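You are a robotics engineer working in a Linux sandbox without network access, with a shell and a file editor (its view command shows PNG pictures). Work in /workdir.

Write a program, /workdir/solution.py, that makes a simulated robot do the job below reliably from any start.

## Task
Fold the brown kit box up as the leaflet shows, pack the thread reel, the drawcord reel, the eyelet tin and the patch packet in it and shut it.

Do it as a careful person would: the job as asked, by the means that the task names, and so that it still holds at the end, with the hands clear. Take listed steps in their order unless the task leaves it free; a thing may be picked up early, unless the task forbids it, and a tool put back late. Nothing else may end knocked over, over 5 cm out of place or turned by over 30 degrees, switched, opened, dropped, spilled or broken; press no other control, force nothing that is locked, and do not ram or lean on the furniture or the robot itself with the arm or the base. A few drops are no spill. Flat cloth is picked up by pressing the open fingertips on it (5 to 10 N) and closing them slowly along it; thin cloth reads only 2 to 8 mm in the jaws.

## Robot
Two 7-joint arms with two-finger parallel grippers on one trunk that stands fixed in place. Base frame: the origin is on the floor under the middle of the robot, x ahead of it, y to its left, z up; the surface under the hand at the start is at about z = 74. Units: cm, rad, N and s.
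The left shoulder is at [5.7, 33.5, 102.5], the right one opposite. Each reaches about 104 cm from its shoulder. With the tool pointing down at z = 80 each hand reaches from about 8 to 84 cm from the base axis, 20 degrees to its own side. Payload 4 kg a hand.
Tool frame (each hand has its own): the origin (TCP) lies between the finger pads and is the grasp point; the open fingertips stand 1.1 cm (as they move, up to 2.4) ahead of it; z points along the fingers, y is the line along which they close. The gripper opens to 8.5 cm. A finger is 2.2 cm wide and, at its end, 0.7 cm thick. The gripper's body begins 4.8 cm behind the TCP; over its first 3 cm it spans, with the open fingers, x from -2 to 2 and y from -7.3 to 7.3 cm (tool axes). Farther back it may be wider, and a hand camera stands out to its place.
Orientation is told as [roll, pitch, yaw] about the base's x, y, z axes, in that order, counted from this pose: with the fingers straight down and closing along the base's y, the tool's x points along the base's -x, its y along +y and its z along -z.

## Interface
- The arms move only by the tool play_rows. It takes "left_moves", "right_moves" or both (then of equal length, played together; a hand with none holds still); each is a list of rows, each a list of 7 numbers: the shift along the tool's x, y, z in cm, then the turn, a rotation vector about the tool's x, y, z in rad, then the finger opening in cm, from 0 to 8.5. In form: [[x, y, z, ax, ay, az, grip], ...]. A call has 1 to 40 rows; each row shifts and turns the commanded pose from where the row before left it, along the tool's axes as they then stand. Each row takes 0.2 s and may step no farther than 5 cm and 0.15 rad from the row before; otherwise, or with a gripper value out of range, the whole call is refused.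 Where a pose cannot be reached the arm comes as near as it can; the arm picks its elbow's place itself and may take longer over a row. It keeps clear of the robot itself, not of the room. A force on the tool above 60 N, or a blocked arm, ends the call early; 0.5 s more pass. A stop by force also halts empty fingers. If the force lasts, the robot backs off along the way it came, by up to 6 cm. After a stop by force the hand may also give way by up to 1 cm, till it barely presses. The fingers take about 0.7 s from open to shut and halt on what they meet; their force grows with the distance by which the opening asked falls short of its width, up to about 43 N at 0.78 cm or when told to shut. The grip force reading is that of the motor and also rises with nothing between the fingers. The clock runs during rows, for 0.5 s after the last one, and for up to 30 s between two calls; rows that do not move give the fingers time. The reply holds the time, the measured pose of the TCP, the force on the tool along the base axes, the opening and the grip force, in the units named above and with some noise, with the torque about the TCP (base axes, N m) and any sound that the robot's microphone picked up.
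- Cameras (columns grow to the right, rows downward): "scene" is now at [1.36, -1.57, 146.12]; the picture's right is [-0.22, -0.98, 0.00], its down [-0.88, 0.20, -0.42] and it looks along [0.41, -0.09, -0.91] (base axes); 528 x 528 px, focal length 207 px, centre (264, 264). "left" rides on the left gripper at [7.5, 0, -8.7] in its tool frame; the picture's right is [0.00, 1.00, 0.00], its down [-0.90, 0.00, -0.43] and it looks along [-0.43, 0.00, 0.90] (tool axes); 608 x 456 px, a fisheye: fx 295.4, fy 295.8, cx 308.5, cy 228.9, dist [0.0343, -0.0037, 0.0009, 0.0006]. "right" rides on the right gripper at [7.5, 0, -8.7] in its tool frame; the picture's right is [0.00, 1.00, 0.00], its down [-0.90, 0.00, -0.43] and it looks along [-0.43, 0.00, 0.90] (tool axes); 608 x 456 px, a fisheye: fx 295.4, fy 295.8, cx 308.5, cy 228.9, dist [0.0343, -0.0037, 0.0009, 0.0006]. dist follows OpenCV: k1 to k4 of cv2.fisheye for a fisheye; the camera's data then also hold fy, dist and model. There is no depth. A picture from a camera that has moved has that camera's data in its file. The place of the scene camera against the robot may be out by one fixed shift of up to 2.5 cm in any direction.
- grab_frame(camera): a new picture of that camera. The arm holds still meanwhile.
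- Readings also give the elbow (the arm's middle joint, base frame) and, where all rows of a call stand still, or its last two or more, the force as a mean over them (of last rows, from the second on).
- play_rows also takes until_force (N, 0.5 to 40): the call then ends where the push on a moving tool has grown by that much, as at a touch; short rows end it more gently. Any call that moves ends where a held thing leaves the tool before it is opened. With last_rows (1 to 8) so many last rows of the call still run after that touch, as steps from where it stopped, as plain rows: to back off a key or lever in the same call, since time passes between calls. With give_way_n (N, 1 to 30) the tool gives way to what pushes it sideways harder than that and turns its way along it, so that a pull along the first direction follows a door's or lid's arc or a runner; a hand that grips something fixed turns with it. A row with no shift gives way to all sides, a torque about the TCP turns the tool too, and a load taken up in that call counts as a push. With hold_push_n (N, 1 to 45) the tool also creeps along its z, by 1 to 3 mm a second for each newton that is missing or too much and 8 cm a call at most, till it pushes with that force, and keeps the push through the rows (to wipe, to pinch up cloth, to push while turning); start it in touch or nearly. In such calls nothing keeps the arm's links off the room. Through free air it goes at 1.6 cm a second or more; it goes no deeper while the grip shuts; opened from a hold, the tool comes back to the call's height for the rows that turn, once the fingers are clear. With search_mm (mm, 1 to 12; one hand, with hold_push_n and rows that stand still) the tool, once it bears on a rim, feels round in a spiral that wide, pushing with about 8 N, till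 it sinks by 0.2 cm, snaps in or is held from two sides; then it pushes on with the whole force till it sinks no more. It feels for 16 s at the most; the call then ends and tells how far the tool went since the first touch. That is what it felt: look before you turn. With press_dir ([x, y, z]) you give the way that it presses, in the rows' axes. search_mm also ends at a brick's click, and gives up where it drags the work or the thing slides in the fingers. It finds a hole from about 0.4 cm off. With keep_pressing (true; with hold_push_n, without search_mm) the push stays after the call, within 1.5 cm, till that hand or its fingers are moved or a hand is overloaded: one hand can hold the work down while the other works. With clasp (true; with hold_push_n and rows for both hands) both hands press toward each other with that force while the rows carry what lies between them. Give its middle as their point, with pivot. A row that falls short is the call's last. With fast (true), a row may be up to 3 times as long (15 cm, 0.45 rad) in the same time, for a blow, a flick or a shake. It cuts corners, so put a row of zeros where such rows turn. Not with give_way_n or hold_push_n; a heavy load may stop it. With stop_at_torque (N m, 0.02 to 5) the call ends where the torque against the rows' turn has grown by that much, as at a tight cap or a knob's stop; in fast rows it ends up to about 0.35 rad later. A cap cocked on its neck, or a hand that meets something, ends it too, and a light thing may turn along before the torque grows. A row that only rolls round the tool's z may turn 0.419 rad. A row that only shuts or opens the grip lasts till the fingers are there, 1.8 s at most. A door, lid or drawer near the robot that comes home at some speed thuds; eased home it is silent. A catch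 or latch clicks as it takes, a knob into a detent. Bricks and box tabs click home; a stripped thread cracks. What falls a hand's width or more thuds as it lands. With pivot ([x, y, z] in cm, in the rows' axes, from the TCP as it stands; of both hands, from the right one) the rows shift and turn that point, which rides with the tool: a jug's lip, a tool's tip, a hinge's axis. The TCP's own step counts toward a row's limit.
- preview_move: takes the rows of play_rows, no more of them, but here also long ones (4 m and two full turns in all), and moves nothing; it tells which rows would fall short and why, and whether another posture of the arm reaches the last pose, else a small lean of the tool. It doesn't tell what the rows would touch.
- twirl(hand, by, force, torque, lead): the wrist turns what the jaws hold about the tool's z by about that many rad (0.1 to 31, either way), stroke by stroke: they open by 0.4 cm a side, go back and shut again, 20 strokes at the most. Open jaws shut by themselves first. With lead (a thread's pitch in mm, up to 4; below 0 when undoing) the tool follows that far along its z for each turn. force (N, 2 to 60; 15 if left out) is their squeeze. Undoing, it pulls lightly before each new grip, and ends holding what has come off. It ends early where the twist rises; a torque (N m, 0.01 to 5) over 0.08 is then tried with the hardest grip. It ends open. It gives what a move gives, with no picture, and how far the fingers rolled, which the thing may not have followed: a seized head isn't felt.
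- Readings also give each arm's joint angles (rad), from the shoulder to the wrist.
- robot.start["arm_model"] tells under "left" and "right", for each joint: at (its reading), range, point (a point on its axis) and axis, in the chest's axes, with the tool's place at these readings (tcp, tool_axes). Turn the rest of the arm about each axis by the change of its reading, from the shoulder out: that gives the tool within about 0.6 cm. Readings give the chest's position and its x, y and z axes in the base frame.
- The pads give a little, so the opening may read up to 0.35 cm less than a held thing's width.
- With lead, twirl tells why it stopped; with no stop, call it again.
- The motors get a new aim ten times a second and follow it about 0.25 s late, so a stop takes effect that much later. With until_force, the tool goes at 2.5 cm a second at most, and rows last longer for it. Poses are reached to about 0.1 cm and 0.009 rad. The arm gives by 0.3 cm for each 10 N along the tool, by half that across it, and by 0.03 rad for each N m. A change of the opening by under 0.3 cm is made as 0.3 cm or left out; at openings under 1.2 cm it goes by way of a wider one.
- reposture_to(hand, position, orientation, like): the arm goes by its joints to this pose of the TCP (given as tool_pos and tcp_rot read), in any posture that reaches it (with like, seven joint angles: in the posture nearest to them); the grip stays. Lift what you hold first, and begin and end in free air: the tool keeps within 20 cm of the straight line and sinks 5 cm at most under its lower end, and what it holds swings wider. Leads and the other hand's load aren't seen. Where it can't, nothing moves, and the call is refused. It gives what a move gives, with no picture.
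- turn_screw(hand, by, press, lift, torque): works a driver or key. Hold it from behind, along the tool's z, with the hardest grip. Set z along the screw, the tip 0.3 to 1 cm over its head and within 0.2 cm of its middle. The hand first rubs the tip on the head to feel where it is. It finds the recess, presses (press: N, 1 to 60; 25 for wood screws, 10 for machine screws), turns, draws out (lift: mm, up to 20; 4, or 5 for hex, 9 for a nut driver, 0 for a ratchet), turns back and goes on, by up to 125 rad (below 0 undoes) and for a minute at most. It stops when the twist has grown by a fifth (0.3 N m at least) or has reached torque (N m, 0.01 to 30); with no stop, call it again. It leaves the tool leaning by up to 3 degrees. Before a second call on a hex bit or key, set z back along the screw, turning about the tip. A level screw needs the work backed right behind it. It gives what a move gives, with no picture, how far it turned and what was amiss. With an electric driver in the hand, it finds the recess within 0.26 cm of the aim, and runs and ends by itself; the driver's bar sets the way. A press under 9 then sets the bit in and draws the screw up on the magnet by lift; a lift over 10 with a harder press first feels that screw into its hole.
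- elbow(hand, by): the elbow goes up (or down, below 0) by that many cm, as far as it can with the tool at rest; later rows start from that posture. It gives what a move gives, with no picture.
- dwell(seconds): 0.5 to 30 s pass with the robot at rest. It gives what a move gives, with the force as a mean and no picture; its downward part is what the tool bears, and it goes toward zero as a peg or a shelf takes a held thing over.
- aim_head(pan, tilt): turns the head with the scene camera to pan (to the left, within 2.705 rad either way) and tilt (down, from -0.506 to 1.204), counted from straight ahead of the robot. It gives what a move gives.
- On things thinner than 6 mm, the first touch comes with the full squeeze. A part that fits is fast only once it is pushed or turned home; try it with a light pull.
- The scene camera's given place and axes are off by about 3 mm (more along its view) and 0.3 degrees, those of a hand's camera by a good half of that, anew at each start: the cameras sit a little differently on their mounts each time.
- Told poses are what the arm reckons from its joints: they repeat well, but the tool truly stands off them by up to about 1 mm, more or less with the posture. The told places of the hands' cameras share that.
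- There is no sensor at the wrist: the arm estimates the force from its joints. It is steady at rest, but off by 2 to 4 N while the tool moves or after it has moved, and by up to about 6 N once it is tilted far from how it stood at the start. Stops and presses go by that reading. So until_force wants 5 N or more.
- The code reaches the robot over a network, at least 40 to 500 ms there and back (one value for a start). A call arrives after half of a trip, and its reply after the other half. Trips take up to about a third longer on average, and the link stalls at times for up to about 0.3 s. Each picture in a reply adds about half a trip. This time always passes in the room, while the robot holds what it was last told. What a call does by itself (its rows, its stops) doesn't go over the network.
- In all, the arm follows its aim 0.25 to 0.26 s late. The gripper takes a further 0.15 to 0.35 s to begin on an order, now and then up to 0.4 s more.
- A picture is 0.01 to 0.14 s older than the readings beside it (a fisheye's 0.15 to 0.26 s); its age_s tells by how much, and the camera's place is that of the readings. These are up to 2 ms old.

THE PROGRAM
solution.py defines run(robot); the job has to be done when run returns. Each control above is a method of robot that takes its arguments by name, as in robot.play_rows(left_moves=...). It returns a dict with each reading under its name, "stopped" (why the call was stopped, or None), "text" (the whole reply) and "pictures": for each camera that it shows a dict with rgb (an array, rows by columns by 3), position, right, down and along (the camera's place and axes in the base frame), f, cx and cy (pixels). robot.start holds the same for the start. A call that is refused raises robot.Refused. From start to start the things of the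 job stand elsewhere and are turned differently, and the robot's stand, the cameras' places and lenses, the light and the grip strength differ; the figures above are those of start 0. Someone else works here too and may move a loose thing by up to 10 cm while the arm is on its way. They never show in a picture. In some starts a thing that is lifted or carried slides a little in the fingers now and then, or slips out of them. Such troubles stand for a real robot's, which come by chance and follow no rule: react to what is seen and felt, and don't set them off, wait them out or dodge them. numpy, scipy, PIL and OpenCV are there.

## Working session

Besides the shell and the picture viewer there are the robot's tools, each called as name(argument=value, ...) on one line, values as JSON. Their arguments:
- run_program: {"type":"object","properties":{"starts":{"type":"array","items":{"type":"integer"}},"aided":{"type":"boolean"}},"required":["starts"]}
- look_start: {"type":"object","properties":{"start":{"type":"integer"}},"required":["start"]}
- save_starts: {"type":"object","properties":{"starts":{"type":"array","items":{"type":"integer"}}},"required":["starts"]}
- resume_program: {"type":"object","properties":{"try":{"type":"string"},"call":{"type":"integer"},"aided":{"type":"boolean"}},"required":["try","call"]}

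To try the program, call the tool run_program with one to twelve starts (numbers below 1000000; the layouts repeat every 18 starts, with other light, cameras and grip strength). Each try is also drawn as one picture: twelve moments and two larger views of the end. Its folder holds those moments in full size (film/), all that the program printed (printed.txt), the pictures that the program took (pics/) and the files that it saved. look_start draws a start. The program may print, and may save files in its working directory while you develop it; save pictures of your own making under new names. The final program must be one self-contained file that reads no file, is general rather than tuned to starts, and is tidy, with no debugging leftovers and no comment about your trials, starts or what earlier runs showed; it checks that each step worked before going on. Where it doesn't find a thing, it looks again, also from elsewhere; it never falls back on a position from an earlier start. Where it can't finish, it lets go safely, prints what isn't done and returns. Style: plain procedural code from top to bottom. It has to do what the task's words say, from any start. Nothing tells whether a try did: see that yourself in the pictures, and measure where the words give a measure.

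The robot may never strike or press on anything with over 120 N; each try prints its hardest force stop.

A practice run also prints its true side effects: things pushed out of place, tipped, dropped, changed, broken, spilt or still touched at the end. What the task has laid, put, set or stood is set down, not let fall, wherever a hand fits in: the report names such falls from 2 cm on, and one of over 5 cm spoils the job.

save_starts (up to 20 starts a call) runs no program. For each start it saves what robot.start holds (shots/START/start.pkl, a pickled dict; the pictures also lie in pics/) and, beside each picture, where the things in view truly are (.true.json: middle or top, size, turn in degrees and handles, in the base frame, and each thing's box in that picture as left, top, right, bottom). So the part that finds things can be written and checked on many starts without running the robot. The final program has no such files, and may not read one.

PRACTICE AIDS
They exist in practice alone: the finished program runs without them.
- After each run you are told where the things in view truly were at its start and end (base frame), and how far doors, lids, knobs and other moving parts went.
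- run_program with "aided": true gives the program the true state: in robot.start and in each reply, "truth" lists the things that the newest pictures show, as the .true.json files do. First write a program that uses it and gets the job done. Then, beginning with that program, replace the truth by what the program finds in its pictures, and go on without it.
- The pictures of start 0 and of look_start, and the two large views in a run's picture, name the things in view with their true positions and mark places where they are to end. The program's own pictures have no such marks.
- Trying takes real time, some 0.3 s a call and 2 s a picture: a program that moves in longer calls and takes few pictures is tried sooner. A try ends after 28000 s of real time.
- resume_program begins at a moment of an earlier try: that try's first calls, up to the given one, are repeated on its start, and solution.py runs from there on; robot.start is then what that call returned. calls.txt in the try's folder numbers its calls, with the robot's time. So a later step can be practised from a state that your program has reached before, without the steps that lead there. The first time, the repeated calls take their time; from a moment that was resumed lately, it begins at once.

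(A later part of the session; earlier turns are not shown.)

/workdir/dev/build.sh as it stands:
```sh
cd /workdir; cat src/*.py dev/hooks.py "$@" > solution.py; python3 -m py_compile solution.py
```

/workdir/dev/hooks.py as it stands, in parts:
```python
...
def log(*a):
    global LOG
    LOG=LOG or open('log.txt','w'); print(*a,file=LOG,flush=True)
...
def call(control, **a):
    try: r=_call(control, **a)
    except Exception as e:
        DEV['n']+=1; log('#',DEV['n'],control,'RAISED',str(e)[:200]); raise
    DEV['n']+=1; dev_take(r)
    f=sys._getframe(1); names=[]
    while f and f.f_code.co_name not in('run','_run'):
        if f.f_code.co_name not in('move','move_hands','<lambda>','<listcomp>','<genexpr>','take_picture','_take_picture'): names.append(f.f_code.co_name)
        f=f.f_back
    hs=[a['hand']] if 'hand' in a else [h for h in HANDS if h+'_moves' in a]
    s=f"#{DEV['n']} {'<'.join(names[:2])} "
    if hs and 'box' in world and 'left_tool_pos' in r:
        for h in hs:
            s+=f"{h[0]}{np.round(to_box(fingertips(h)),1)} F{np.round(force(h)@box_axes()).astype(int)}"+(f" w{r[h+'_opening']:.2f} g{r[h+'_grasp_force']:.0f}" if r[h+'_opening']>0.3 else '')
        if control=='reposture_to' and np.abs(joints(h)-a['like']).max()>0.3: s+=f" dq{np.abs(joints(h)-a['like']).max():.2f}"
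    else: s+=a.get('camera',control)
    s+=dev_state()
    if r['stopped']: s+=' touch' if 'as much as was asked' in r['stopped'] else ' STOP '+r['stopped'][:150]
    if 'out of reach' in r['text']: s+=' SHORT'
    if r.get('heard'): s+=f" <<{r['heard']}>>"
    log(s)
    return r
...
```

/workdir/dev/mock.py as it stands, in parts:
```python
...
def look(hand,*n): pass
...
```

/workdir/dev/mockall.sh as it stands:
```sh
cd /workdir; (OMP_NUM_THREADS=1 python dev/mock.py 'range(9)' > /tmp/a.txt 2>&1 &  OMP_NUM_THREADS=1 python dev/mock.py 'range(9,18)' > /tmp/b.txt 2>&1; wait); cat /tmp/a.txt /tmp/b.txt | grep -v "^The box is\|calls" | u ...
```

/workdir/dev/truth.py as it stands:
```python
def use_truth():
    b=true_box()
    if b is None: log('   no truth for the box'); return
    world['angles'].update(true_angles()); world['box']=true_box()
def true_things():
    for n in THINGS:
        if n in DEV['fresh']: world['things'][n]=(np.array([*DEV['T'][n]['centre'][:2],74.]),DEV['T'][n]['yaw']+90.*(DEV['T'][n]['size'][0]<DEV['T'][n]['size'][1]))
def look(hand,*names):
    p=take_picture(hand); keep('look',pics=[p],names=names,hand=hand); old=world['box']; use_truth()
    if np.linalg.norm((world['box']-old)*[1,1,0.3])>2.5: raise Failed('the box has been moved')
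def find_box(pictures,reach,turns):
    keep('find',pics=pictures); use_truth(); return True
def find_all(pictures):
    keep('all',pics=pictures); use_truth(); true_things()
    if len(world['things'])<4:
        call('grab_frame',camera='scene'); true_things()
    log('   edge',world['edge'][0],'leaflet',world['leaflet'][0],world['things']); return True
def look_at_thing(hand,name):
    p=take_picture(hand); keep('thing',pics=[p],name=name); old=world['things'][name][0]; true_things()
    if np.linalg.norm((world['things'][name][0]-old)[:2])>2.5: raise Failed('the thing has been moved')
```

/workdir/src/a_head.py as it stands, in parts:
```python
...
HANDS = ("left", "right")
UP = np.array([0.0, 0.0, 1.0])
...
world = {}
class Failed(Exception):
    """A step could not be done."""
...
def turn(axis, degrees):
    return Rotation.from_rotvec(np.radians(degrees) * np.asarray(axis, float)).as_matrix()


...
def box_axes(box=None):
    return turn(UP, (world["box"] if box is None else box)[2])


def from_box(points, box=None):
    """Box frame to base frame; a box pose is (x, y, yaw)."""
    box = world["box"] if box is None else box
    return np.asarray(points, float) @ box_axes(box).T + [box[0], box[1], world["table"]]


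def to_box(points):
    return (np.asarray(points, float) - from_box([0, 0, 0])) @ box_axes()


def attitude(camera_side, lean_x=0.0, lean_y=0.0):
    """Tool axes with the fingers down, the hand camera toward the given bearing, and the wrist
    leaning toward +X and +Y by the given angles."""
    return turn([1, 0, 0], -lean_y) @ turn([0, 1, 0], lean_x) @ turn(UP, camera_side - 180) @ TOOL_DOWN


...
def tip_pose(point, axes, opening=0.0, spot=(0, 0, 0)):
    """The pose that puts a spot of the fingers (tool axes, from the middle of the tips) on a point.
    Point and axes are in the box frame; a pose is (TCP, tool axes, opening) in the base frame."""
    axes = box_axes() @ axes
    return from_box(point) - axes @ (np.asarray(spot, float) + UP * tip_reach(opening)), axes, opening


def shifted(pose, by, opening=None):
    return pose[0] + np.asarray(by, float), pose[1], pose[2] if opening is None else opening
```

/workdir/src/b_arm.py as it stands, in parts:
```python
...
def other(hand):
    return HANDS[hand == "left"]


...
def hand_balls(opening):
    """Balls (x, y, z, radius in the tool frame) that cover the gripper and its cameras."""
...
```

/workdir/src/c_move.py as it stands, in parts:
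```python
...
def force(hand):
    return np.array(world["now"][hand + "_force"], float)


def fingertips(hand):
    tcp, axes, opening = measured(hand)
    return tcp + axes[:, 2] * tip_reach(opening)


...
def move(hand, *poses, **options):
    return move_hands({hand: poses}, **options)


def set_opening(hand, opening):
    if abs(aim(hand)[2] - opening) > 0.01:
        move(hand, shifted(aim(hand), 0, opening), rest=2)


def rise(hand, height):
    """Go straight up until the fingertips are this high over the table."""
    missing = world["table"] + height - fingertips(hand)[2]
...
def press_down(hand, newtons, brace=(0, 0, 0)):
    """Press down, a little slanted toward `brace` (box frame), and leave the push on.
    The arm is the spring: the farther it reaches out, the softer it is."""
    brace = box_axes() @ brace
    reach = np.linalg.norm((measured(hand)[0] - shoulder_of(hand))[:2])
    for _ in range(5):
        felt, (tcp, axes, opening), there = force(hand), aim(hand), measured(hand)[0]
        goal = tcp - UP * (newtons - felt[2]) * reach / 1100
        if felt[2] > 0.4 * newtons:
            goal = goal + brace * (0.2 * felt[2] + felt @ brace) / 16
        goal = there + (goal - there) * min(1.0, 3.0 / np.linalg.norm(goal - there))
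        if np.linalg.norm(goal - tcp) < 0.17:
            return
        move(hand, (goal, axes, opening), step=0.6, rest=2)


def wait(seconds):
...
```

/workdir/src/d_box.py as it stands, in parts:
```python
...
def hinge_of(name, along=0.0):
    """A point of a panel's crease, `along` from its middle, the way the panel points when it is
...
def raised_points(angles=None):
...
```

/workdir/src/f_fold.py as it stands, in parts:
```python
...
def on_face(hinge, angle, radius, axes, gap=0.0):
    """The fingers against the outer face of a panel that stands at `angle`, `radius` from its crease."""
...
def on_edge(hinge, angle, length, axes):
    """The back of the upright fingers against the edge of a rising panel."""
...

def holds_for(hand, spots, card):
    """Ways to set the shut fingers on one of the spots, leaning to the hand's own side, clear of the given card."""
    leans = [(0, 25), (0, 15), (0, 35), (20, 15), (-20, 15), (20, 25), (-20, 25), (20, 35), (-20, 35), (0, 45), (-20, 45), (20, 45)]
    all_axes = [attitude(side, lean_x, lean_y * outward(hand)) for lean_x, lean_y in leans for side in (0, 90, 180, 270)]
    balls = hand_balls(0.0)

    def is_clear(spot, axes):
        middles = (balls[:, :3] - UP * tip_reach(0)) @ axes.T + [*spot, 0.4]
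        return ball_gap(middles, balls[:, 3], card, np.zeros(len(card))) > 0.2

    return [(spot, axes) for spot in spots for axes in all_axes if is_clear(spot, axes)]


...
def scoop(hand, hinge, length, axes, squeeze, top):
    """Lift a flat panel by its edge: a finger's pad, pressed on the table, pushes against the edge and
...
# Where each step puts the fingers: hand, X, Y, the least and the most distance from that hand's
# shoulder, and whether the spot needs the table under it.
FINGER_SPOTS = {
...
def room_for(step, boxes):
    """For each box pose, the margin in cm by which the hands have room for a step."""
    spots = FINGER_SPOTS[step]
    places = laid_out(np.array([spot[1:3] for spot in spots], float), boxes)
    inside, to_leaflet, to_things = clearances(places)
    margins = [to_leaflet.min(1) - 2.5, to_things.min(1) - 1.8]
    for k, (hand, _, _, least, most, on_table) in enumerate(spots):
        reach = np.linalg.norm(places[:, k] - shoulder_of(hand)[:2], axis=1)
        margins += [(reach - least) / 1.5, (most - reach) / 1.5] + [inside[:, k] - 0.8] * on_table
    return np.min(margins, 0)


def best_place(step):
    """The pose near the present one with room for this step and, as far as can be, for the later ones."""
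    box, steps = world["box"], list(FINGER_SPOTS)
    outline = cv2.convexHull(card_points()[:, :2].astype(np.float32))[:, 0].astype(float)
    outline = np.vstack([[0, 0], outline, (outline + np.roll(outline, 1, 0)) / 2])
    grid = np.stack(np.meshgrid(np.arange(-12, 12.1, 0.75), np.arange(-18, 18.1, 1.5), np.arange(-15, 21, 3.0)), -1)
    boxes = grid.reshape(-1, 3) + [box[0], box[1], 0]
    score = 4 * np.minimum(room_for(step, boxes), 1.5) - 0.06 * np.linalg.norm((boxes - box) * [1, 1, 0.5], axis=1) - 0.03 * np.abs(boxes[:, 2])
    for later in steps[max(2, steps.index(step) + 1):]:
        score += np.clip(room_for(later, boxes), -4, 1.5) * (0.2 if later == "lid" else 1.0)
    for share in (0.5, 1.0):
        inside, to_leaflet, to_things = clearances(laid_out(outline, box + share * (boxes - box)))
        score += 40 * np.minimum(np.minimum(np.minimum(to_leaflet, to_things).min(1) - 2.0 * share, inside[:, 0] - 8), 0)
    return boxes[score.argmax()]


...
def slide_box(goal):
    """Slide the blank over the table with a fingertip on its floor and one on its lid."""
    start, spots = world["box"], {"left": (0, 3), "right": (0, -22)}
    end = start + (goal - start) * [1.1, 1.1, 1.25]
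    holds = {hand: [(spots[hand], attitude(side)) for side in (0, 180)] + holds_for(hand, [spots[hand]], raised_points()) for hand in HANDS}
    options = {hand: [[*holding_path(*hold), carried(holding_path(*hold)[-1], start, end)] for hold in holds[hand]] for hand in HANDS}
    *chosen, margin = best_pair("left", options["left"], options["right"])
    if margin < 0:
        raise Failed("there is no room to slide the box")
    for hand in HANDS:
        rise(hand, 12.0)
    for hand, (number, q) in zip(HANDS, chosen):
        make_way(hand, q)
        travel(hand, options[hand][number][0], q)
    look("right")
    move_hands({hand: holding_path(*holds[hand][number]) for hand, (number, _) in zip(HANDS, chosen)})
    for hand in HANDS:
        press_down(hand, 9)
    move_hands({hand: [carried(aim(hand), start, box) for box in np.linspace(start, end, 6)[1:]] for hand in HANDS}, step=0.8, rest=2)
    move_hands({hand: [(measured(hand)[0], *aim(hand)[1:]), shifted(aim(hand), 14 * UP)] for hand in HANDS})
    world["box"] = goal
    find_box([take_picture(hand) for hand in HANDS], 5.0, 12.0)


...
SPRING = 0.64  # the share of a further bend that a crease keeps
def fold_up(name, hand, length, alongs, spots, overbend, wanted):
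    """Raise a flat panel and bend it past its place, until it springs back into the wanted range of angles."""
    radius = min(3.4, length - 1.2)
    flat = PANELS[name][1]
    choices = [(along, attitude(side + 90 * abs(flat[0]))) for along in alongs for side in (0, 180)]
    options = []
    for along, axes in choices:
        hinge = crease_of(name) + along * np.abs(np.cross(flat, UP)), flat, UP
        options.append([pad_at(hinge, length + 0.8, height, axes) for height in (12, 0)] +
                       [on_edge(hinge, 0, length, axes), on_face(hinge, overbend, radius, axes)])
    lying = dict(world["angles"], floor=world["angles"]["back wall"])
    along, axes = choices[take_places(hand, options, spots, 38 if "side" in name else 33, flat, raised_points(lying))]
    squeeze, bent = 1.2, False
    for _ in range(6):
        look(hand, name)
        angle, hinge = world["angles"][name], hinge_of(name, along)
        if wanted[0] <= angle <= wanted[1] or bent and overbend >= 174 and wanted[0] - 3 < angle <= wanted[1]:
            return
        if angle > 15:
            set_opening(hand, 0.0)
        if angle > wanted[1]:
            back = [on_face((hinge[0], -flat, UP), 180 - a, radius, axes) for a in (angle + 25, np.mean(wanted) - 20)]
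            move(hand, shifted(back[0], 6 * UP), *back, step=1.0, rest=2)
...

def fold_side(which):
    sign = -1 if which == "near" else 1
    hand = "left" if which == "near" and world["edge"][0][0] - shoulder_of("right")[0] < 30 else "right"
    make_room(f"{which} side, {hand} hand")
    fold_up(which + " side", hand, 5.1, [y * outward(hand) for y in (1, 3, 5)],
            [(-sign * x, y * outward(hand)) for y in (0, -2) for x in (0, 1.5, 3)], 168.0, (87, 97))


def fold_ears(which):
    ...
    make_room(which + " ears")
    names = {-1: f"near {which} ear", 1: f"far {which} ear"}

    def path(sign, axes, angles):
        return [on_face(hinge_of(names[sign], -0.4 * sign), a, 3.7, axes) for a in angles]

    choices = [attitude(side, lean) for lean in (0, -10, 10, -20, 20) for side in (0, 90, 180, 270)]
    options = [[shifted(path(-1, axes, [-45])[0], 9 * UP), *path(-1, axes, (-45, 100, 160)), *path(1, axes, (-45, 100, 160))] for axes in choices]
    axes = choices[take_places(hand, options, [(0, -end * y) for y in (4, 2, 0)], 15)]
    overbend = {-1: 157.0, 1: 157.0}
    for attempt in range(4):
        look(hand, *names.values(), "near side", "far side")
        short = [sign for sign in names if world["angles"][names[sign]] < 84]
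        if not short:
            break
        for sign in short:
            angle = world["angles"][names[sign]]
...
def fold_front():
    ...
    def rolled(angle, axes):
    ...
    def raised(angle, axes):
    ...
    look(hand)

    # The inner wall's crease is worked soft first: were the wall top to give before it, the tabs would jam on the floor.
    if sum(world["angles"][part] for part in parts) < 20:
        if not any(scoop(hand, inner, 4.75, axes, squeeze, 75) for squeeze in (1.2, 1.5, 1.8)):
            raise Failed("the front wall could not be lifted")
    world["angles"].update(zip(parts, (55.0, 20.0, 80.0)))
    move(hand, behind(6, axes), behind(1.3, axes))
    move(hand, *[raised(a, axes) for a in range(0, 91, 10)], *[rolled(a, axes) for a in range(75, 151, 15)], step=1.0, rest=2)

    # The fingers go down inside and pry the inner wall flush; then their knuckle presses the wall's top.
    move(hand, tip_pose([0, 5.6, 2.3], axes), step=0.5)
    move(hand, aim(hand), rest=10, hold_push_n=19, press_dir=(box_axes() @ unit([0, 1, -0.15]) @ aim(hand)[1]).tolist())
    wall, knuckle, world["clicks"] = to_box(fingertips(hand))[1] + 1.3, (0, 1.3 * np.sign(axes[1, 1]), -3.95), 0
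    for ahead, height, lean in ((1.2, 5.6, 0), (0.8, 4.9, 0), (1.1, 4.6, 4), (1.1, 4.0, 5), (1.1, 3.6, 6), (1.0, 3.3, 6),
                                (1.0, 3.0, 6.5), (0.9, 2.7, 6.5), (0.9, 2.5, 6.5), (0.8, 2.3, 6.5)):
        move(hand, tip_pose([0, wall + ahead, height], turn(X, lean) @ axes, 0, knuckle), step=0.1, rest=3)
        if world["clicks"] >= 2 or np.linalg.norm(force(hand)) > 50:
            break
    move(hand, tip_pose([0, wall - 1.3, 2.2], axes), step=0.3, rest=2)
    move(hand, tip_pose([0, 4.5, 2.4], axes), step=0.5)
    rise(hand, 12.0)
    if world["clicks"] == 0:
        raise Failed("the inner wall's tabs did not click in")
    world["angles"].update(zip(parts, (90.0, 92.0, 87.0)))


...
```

```bash
cd /workdir; cat > dev/lg.sh <<'E'
# lg.sh run step [n] : condensed log of a step's first attempt
awk -v s="$2" '/^== /{on=($2==s && !seen); if(on)seen=1} on' /workdir/runs/$1/log.txt | grep -v "look<\|rise<\|travel<\|set_opening<\|survey\|   edge" | sed 's/<[a-z_]* / /; s/  */ /g' | cut -c1-125 | head -${3:-60}
E
sh dev/lg.sh 059_start2 8 24; sh dev/lg.sh 059_start6 4 24 | tail -20; sh dev/lg.sh 059_start4 4 40 | tail -19;  grep "place\b.*->\|margin" runs/059_start4/log.txt | cut -c1-140 | uniq | head -14
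```

```text
== 8 fold the flap t=624 call 244
#249 take_places l[ 0. -18. 1.3] F[-2 1 2]
#250 press_down l[ 0.1 -18.1 0.7] F[-3 4 20]
#251 press_down l[ 0.1 -18.1 0.7] F[-6 10 31]
#252 press_down l[ 0.1 -18.1 0.6] F[-6 7 31]
#256 scoop r[ -0.1 -31.1 0.9] F[ 0 -1 1] w4.95 g0
#257 scoop r[ 0. -31.1 0.2] F[-2 -1 7] w5.01 g1
#258 scoop r[ 0.1 -30.2 0.2] F[ 2 -16 1] w5.16 g8
#259 scoop r[ 0.1 -29.9 1.7] F[ 0 -14 1] w5.16 g7 Fl=20
#260 scoop r[ 0.1 -28.2 3.8] F[ 0 -9 8] w5.13 g5 Fl=58
#261 scoop r[ -0. -33.7 5.5] F[ 1 0 -1] w4.95 g0 Fl=27
#263 fold_up r[ -0. -34.1 0.4] F[0 0 2]
#264 fold_up r[ 0. -27.5 3.4] F[ 1 -2 2] Fl=118
#265 wait dwell
#266 fold_up r[ -0. -33.9 -0. ] F[ -1 -15 9] Fl=5
#269 fold_up r[ 0. -34.1 0.4] F[0 0 1]
#270 fold_up r[ 0. -25.6 0.8] F[1 0 4] Fl=171
#271 wait dwell
#272 fold_up r[ 0. -32.8 -0. ] F[-3 4 15] Fl=101
#275 fold_up r[ 0. -30. 3.1] F[ 2 -1 3] Fl=55
#276 fold_up r[ 0. -24.3 1. ] F[ 0 -1 1] Fl=81
#279 fold_up r[ 0.1 -29.9 3. ] F[1 2 1] Fl=53
#280 fold_up r[ -0. -25.6 2.6] F[ 1 -1 1] Fl=80
#283 fold_up r[ 0.1 -29.9 2.9] F[0 2 1] Fl=53
== 4 fold and lock the front wall t=264 call 117
 place front wall [ 37.75 -22.71 7.54] [6.2] -> [ 37.75 -22.71 6. ] [2.7, -4.5, 1.1, 3.8, 1.1, 6.2, 0.5]
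 margin best_pair left 0.55 [0, 7]
#122 take_places r[-0. -3. 1.2] F[ 0 -2 -1]
#123 press_down r[-0. -3. 0.7] F[-1 -1 16]
#124 press_down r[-0. -3. 0.6] F[-4 -3 36]
#125 press_down r[-0. -3. 0.6] F[-5 -7 40]
#129 scoop l[ 0.1 17. 0.9] F[-1 0 0] w4.95 g0
#130 scoop l[ 0. 16.9 0.3] F[-1 1 7] w5.05 g2
#131 scoop l[ 0.1 16. 0.2] F[-1 16 9] w5.45 g10
#132 scoop l[ 0.1 15.8 1.8] F[ 0 14 1] w5.35 g8 WT=9 IW=9
#133 scoop l[ 0.1 12.4 4.2] F[0 3 2] w5.08 g1 FW=4 IW=64
#134 scoop l[-0.1 19.7 6. ] F[-1 -1 0] w5.05 g0 FW=-0 WT=1 IW=32
#136 fold_front l[ 0.1 19.9 1.3] F[-1 -1 1]
#137 fold_front l[0.1 4.6 3.4] F[ 0 -2 5] Fs=89 Nfe=90 Ffe=89 FW=86 WT=11 IW=124
#138 fold_front l[0.1 5. 2.6] F[ 0 -8 1] FW=90 WT=10 IW=138
#139 fold_front l[0. 5.6 2.6] F[-1 -2 2] FW=88 IW=132 box=[ 37.6 -21.8 7.4] STOP stopped in row 9 (right hand): the force on 
 FAILED stopped in row 9 (right hand): the force on the tool passed its limit at 60 N (the readings are from after the stop);
#203 press_down r[ 0.1 -3. 0.6] F[-10 -6 39]
#207 scoop l[-0.1 17. 1. ] F[ 2 1 -1] w4.99 g0
#208 scoop l[-0.1 16.9 0.2] F[1 0 6] w4.99 g1
#209 scoop l[ 0.1 16.2 0.2] F[-3 19 9] w5.25 g11
#210 scoop l[ 0.2 15.9 1.8] F[-1 18 3] w5.19 g9 WT=10 IW=11
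#211 scoop l[ 0. 12.4 4.3] F[ 3 5 -1] w4.99 g2 FW=3 IW=65
#212 scoop l[-0.1 19.7 6. ] F[2 2 1] w4.99 g0 FW=-0 WT=1 IW=32
#214 fold_front l[-0. 19.9 1.3] F[3 1 0] box=[ 59. -11.9 17.3]
#215 fold_front l[0. 4.6 3.4] F[ 4 -1 2] Ns=90 Nfe=89 FW=85 WT=12 IW=121
#216 fold_front l[-0. 4.8 3.1] F[ 4 -7 7] Ffe=90 FW=86 WT=9 IW=126
#217 fold_front l[-0.1 6.3 2.6] F[ 3 -17 0] FW=91 WT=18 IW=138 box=[ 58.8 -11.1 18. ]
#218 fold_front l[-0.2 7.1 2.1] F[ 0 -18 7] Ns=91 WT=46 IW=128 box=[ 58.7 -10.8 18.1]
#219 fold_front l[-0.1 7.2 1.7] F[ -2 -11 14] WT=56 IW=121
#220 fold_front l[-0.2 7.4 1.6] F[ 0 -18 14] WT=59 IW=120
#221 fold_front l[-0.2 7.4 1.5] F[ 0 -16 22] WT=63 IW=117
#222 fold_front l[-0.1 7.4 1.4] F[ -2 -16 26] WT=70 IW=110
#223 fold_front l[-0.1 7.5 1.2] F[ -1 -15 28] FW=90 WT=83 IW=97 <<click, click>>
#224 fold_front l[-0.1 7.3 1.5] F[ 3 -5 -5] IW=96
#225 fold_front l[0.2 6. 1.7] F[ 2 3 -2]
   place near side, right hand [ 63.23 -22.8   10.65] [-0.8] -> [ 64.73 -16.8   18.  ] [-1.6, 1.6, -4.2, 0.2, 1.6, -2.7, -7.3]
   place near side, right hand [ 64.75 -17.36  16.07] [1.3] -> [ 64.75 -17.36  18.  ] [-1.7, 1.6, -4.2, 0.2, 1.6, -2.7, -7.4]
   margin best_pair right 1.43 [3, 84]
   place far side, right hand [ 65.17 -17.62  16.67] [-4.5] -> [ 58.42 -14.62  -6.  ] [-6.0, -6.6, 0.7, 0.3, 8.5, 0.6, -7.5]
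   place far side, right hand [ 58.65 -15.07  -4.18] [0.8] -> [ 57.9  -13.57  -3.  ] [-6.7, -7.0, 0.4, 1.5, 8.6, 1.4, -6.8]
   place front ears [ 58.76 -15.39  -4.53] [0.] -> [ 58.01 -12.39   9.  ] [-7.1, -6.1, -0.3, 2.6, 6.6, 2.3, -1.3]
   place front ears [ 58.14 -12.63   7.11] [2.8] -> [ 58.14 -12.63   9.  ] [-7.0, -6.0, -0.4, 2.7, 6.4, 2.4, -1.2]
   place front ears [ 56.27 -14.65  23.76] [6.5] -> [ 60.02 -13.15  18.  ] [-5.0, -3.2, -1.9, 2.1, 4.3, 1.3, -3.4]
   place back ears [ 56.09 -15.79  28.3 ] [6.1] -> [ 59.84 -11.29  15.  ] [-5.2, -3.7, -2.2, 0.7, 4.4, 2.0, -2.6]
   place front wall [ 56.2  -15.88  28.76] [-4.3] -> [ 59.95 -11.38  15.  ] [-5.1, -3.6, -2.1, 0.7, 4.4, 2.0, -2.5]
   place front wall [ 58.63 -12.22  17.1 ] [2.] -> [ 57.88 -10.72  12.  ] [-7.2, -6.0, -0.8, 1.6, 6.0, 2.1, -0.4]
   margin best_pair left 0.57 [0, 7]
   place lid [ 58.8  -12.03  17.13] [-2.4] -> [60.3  -9.03  6.  ] [-4.7, -4.1, -2.4, -1.3, 4.9, -2.1, -0.5]
   place lid [60.16 -8.3   9.05] [-1.1] -> [57.91 -9.8  12.  ] [-7.2, -6.0, -1.0, 1.0, 5.9, 1.6, -0.4]
```

```bash
cd /workdir && sh dev/lg.sh 059_start1 4 40 | tail -15; sh dev/lg.sh 059_start1 11 24;  grep -B3 -A1 "has been moved" runs/059_start4/log.txt | cut -c1-140; grep -h "^==" runs/059_start1/log.txt | awk '{printf "%s:%s ", $2, $(NF-2)}'
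```

```text
#125 scoop l[ 0. 19.6 6. ] F[ 0 0 -1] w4.99 g0 FW=-0 WT=4 IW=29
#127 fold_front l[-0. 19.8 1.2] F[1 1 2]
#128 fold_front l[-0. 4.5 3.4] F[-2 -2 6] Ffe=95 FW=87 WT=17 IW=115
#129 fold_front l[-0. 4.6 3. ] F[-2 -7 10] FW=89 WT=14 IW=122
#130 fold_front l[-0. 6. 2.4] F[ 1 -16 2] Ffe=90 FW=91 WT=24 IW=136 box=[ 40.2 -17.2 -34.6]
#131 fold_front l[0.1 6.8 2.1] F[ -1 -21 9] Nfe=90 WT=51 IW=125
#132 fold_front l[0.1 6.8 1.7] F[ -4 -16 17] WT=56 IW=122
#133 fold_front l[0.1 7. 1.6] F[ -4 -20 19] WT=59 IW=120
#134 fold_front l[0.2 7. 1.4] F[ -5 -20 26] WT=68 IW=112 box=[ 40.4 -17. -34.6]
#135 fold_front l[0.2 7. 1.4] F[ -7 -20 32] WT=70 IW=110
#136 fold_front l[0.2 7. 1.4] F[ -9 -19 37] WT=71 IW=109
#137 fold_front l[0.2 7.1 1.3] F[-10 -18 42] FW=90
#138 fold_front l[0.3 7.1 1. ] F[-10 -18 41] WT=95 IW=85 <<click, click>>
#139 fold_front l[-0.1 6.9 1.6] F[ 3 -7 -5] WT=93
#140 fold_front l[0.1 6.2 2. ] F[2 2 1]
== 11 pack the thread reel t=768 call 325
 margin best_way left 1.18 1
#328 look_at_thing left
#329 pack l[-12.4 35.4 4.5] F[3 0 1] w5.40 g0
#330 pack l[-12.5 35.3 0.6] F[0 1 2] w5.40 g0
#331 pack l[-12.4 35.3 0.6] F[0 0 0] w3.00 g18
#332 pack l[-12.4 35.4 6.6] F[ 2 -2 0] w2.64 g0 STOP stopped in row 5 (left hand): the held thing left the tool; the commande
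 FAILED stopped in row 5 (left hand): the held thing left the tool; the commanded pose is now the measured one
#128 rise<fold_ears l[ 4.9 11.   9. ] F[2 2 0]
#129 fold_ears<g l[-0. 10. 13.] F[ 2  0 -2]
#130 look<fold_ears left
   FAILED the box has been moved
#131 rise<let_go l[ 5.3 10.7 20. ] F[ 2  3 -2]
0:t=19 1:t=73 2:t=133 3:t=211 4:t=279 5:t=353 6:t=492 7:t=575 8:t=658 9:t=713 10:t=744 11:t=768 11:t=792 12:t=817 13:t=847 14:t=873 
```

```bash
cd /workdir && sed -n '/^#11[3-9] /p;/^#12[0-7] /p' runs/059_start4/log.txt | grep -v "look<\|rise<\|travel<" | cut -c1-125; grep -A8 "^#332" runs/059_start1/log.txt | grep -o "thread=.*" | head -2; sh dev/lg.sh 059_start1 14 | tail -19 | cut -c1-100; sh dev/lg.sh 059_start1 8 | tail -3
```

```text
#113 take_places<fold_ears r[-0.  -4.   1.3] F[2 1 4]
#114 press_down<take_places r[-0.  -4.   0.8] F[2 3 1]
#115 press_down<take_places r[ 0.  -4.   0.6] F[-1  1 12]
#119 fold_ears<g l[-11.5   6.8   2.4] F[2 1 0]
#120 fold_ears<g l[-4.2  5.2  2.2] F[ 0  4 -1] Ns=82 Nfe=148 box=[ 58.5 -12.7   6.2]
#121 wait<fold_ears dwell
#122 fold_ears<g l[-5.  11.   2.3] F[ 1  1 -3] Ns=81 Nfe=86
#124 fold_ears<g l[11.4  6.6  2.6] F[1 2 0]
#125 fold_ears<g l[4.6 5.  2.1] F[ 2  3 -1] Ns=84 Fs=115 Ffe=-1 Nbe=-36 WT=1 IW=1 box=[ 56.5 -14.8  22.2]
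#126 wait<fold_ears dwell
#127 fold_ears<g l[ 4.9 11.   2.1] F[2 0 0] Fs=94 box=[ 56.3 -14.7  23.8]
#387 shut_lid l[0. 8.8 4.1] F[1 3 4]
#388 shut_lid r[ -0. -25.1 7.9] F[0 0 1]
#389 shut_lid r[-0. -8.3 15.1] F[-1 1 2] Lid=5 box=[ 46.7 -13.5 -5.1]
#390 press r[-0. -3.6 12. ] F[1 0 4] BW=90 Lid=34 box=[ 46.4 -17.1 -3.5]
#391 press r[-0. -2.7 10.4] F[1 0 4] Lid=46
#392 press r[-0. -2.1 8.6] F[-1 0 4] Lid=62
#393 shut_lid l[ 0. 11.5 7.5] F[0 0 2]
#394 press r[-0. -1.7 7.8] F[ 0 -1 4] Fbe=90 Lid=70 thread=[ 49.4 -20.8 75.9 0. ] eyelet=[ 43.5 -14.
#396 shut_lid l[-0. 7.3 6.8] F[1 4 3] Fl=99
#397 press r[ 0. -1.6 7. ] F[-1 -5 7] Lid=77 box=[ 46.5 -16.8 -3.5] patch=[ 43.4 -20. 75.4 0. ] draw
#398 shut_lid l[0. 8.9 4.2] F[2 3 4] Lid=78 Fl=97
#399 press r[-0. -0.2 6.5] F[-1 0 3] Lid=83 Fl=95
#400 press r[-0.1 1.8 6.3] F[ 0 -1 3] Lid=86 Fl=93
#401 press r[-0. 4.3 5.9] F[0 0 2] Lid=90 Fl=90
#402 press r[-0. 4.8 5.2] F[-1 -3 10] Lid=92 Fl=88
#403 wait dwell
#404 shut_lid r[-0.1 4.9 6.9] F[ 0 -1 0]
#406 shut_lid l[-0.1 11.5 4.2] F[0 1 5]
#408 wait dwell
#297 fold_up r[ 0. -27.6 3. ] F[ 0 -2 0] Fl=123
#298 wait dwell
#299 fold_up r[ 0. -32.8 -0. ] F[-4 1 19] Fl=72
```

```bash
cd /workdir && python - <<'E'
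p='src/f_fold.py'; s=open(p).read()
old=s[s.index('    squeeze, bent = 1.2, False'):s.index('def fold_side(')]
new='''    squeeze, target, underbend, last = 1.2, np.mean(wanted), np.mean(wanted) - 22, None
    for _ in range(7):
        look(hand, name)
        angle, hinge = world["angles"][name], hinge_of(name, along)
        if wanted[0] - 3 * (last == "in" and overbend >= 174) <= angle <= wanted[1]:
            return
        if angle > 15:
            set_opening(hand, 0.0)
        if angle > wanted[1]:
            underbend -= (last == "out") * min(25, (angle - target) / SPRING)
            back = [on_face((hinge[0], -flat, UP), 180 - a, radius, axes) for a in (angle + 25, angle, underbend)]
            move(hand, shifted(back[0], 6 * UP), *back, step=1.0, rest=2)
            move(hand, back[1], back[0], step=1.0)
            last, world["angles"][name] = "out", target
        elif angle > 15 or scoop(hand, hinge, length, axes, squeeze, 60):
            overbend = min(174, overbend + (last == "in" and angle > target - 25) * (target - angle) / SPRING)
            rising = [on_edge(hinge, a, length, axes) for a in range(0, 90, 10)]
            bending = [on_face(hinge, a, radius, axes) for a in np.linspace(90, overbend, 9)]
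            move(hand, rising[0])
            move(hand, *rising, *bending, step=1.0, rest=2)
            wait(5)
            move(hand, *bending[::-2], shifted(bending[0], 3.5 * box_axes() @ flat), step=1.5)
            last, world["angles"][name] = "in", target
        else:
            squeeze = min(squeeze + 0.3, 1.9)
        rise(hand, 12.0)
    raise Failed(f"the {name} could not be folded")


'''
s=s.replace(old,new)
s=s.replace('radius = min(3.4, length - 1.2)','radius = min(3.4, length - 1.35)')
s=s.replace('for y in (4, 2, 0)], 15)]','for y in (4, 2, 0)], 30)]')
old=s[s.index('    move(hand, *[raised(a, axes) for a in range(0, 91, 10)]'):s.index('    move(hand, tip_pose([0, wall - 1.3, 2.2]')]
new='''    press_down(other(hand), 37, -Y)
    move(hand, *[raised(a, axes) for a in range(0, 91, 10)], *[rolled(a, axes) for a in range(75, 151, 15)], step=1.0, rest=2)

    # The fingers go down inside and pry the inner wall flush; then their knuckle presses the wall's top.
    move(hand, tip_pose([0, 5.6, 2.3], axes), tip_pose([0, 6.9, 2.2], axes), step=0.3, rest=3)
    wall, knuckle = to_box(fingertips(hand))[1] + 1.5, (0, 1.3 * np.sign(axes[1, 1]), -3.95)
    world["clicks"], seated = 0, False
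    for ahead, height, lean in ((1.2, 5.6, 0), (0.8, 4.9, 0), (1.1, 4.6, 4), (1.1, 4.0, 5), (1.1, 3.6, 6), (1.0, 3.3, 6), (1.0, 3.0, 6.5),
                                (0.9, 2.7, 6.5), (0.9, 2.45, 6.5), (0.8, 2.2, 6.5), (0.8, 2.0, 6.5), (0.7, 1.8, 6.5)):
        move(hand, tip_pose([0, wall + ahead, height], turn(X, lean) @ axes, 0, knuckle), step=0.1, rest=3)
        if seated or np.linalg.norm(force(hand)) > (44 if world["clicks"] >= 2 else 53):
            break
        if np.linalg.norm(force(other(hand))) > 46:
            press_down(other(hand), 37, -Y)
        seated = world["clicks"] >= 2
'''
s=s.replace(old,new)
s=s.replace('''# shoulder, and whether the spot needs the table under it.''','''# shoulder, and whether the fingers go down to the table's level there.''')
s=s.replace('''    for k, (hand, _, _, least, most, on_table) in enumerate(spots):''','''    for k, (hand, _, _, least, most, low) in enumerate(spots):''')
s=s.replace('''[inside[:, k] - 0.8] * on_table''','''[np.abs(inside[:, k] + 1.2) - 2.0, inside[:, k] + 7] * low''')
s=s.replace('''    """For each box pose, the margin in cm by which the hands have room for a step."""''','''    """For each box pose, the margin in cm by which the hands have room for a step.
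    Low fingers must be well on the table or well off it, so as not to catch on its edge."""''')
s=s.replace('inside[:, 0] - 8), 0)','inside[:, 0] - 8.5), 0)')
open(p,'w').write(s)
p='src/c_move.py'; s=open(p).read()
s=s.replace('goal = goal + brace * (0.2 * felt[2] + felt @ brace) / 16','goal = goal + brace * np.clip((0.2 * felt[2] + felt @ brace) / 16, -0.45, 0.45)')
s=s.replace('for _ in range(5):\n        felt','for _ in range(6):\n        felt')
open(p,'w').write(s)
p='dev/hooks.py'; s=open(p).read()
s=s.replace("        if control=='reposture_to' and","        if len(hs)==1 and np.linalg.norm(force(other(h)))>44: s+=f\" H{np.round(force(other(h))@box_axes()).astype(int)}\"\n        if control=='reposture_to' and")
open(p,'w').write(s)
E
sh dev/mockall.sh > /tmp/m.txt; grep -v "slide\|True box\|^Not done" /tmp/m.txt | sort | uniq | head; awk '/box \[/{printf "\n%s:",$1} /slide/{sub(/.*-> /,""); sub(/\].*/,"]"); printf " %s",$0}' /tmp/m.txt | sed 's/  */ /g'
```

```text
     ! sweep -0.0 travel<park<make_way
12 False box [ 47.6 -18.8 -14. ] edge 28.3 leaflet [ 63.2 -14. ]

0: [ 46.1 -17.8 0. ]
1: [ 45.9 -17.3 0. ]
2: [ 45.6 -23.7 -3. ] [ 45.6 -17.7 0. ]
3: [ 41.6 -22.4 0. ] [ 45.4 -17.9 0. ]
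4: [ 58.7 -13.8 0. ] [ 58.7 -15.3 -15. ] [ 58.7 -12.3 0. ] [58.7 -9.3 -3. ]
5: [ 38.1 -21.2 9. ]
6: [ 43. -19.1 3. ]
7:
8: [ 51.9 -11.1 -9. ]
9: [ 45.6 -26.4 0. ] [ 45.6 -17.4 0. ]
10: [ 46. -17.3 0. ]
11: [ 41.1 -17.3 9. ]
12: [ 44.6 -18.8 0. ]
13: [ 45.8 -17.5 0. ]
14: [ 46. -16.4 0. ]
15: [ 45.3 -18.2 0. ]
16: [ 42.9 -18.1 6. ]
17: [ 51.3 -14.3 -3. ]
```

```bash
cd /workdir && python - <<'E'
p='src/f_fold.py'; s=open(p).read()
s=s.replace('''    balls = hand_balls(0.0)

    def is_clear''','''    spots = [spot for spot in spots if (from_box([*spot, 0]) - world["edge"][0]) @ world["edge"][1] > 2.0]
    balls = hand_balls(0.0)

    def is_clear''')
s=s.replace('''    """Ways to set the shut fingers on one of the spots, leaning to the hand's own side, clear of the given card."""
    leans = [(0, 25),''','''    """Ways to set the shut fingers on a spot that has the table under it, leaning to the hand's own side, clear of the given card."""
    leans = [(0, 0)] * upright + [(0, 25),''')
s=s.replace('def holds_for(hand, spots, card):','def holds_for(hand, spots, card, upright=False):')
s=s.replace('''    return [(spot, axes) for spot in spots for axes in all_axes if is_clear(spot, axes)]
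''','''    holds = [(spot, axes) for spot in spots for axes in all_axes if is_clear(spot, axes)]
    if not holds:
        raise Failed("there is no spot at which to hold the box")
    return holds
''')
s=s.replace('''spots = world["box"], {"left": (0, 3), "right": (0, -22)}''','''spots = world["box"], {"left": [(0, 3), (4, 3)], "right": [(0, -22), (5, -22), (5, -16)]}''')
s=s.replace('''{hand: [(spots[hand], attitude(side)) for side in (0, 180)] + holds_for(hand, [spots[hand]], raised_points()) for hand in HANDS}''','''{hand: holds_for(hand, spots[hand], raised_points(), True) for hand in HANDS}''')
s=s.replace('''    outline = np.vstack([[0, 0], outline,''','''    outline = np.vstack([[0, 0], [3, -21], outline,''')
s=s.replace('inside[:, 0] - 8.5), 0)','inside[:, :2].min(1) - 8.5 * share), 0)')
open(p,'w').write(s)
E
sh dev/mockall.sh > /tmp/m.txt; grep -v "slide\|True box\|^Not done" /tmp/m.txt | sort | uniq | head; awk '/box \[/{printf "\n%s:",$1} /slide/{sub(/.*-> /,""); sub(/\].*/,"]"); printf " %s",$0}' /tmp/m.txt | sed 's/  */ /g' | sed -n '6p;10p;15p;19p'; sh dev/build.sh dev/truth.py; cp -r src /workdir/dev/src_060
```

```text
     ! sweep -0.0 travel<park<make_way
12 False box [ 47.6 -18.8 -14. ] edge 28.3 leaflet [ 63.2 -14. ]
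4: [ 58.7 -13.8 0. ] [58.7 -9.3 -3. ]
8: [ 51.9 -11.1 -9. ]
13: [ 45.8 -17.5 0. ]
17: [ 51.3 -14.3 -3. ]
```

```bash
cd /workdir && ls && wc -l src/*.py dev/*.py
```

```text
__pycache__
dev
pics
runs
shots
solution.py
src
start0
    79 src/a_head.py
   154 src/b_arm.py
   170 src/c_move.py
    80 src/d_box.py
    75 src/e_see.py
   417 src/f_fold.py
    99 src/g_pack.py
    46 src/h_run.py
    30 dev/exp.py
    28 dev/exp_046.py
    59 dev/exp_049.py
    28 dev/exp_050.py
    49 dev/exp_close.py
    27 dev/exp_fw.py
    48 dev/exp_lid.py
    28 dev/exp_lock037.py
    39 dev/exp_scoop.py
    18 dev/exp_scoop2.py
    23 dev/exp_tmp.py
    92 dev/hooks.py
    29 dev/lib0.py
    98 dev/lib1.py
    21 dev/mkresume.py
    89 dev/mock.py
     7 dev/mont.py
    12 dev/offline.py
    19 dev/t1.py
     5 dev/t2.py
    19 dev/t3.py
    19 dev/t4.py
    12 dev/t5.py
    16 dev/t6.py
     7 dev/t7.py
    20 dev/truth.py
    16 dev/vis.py
  1978 total
```

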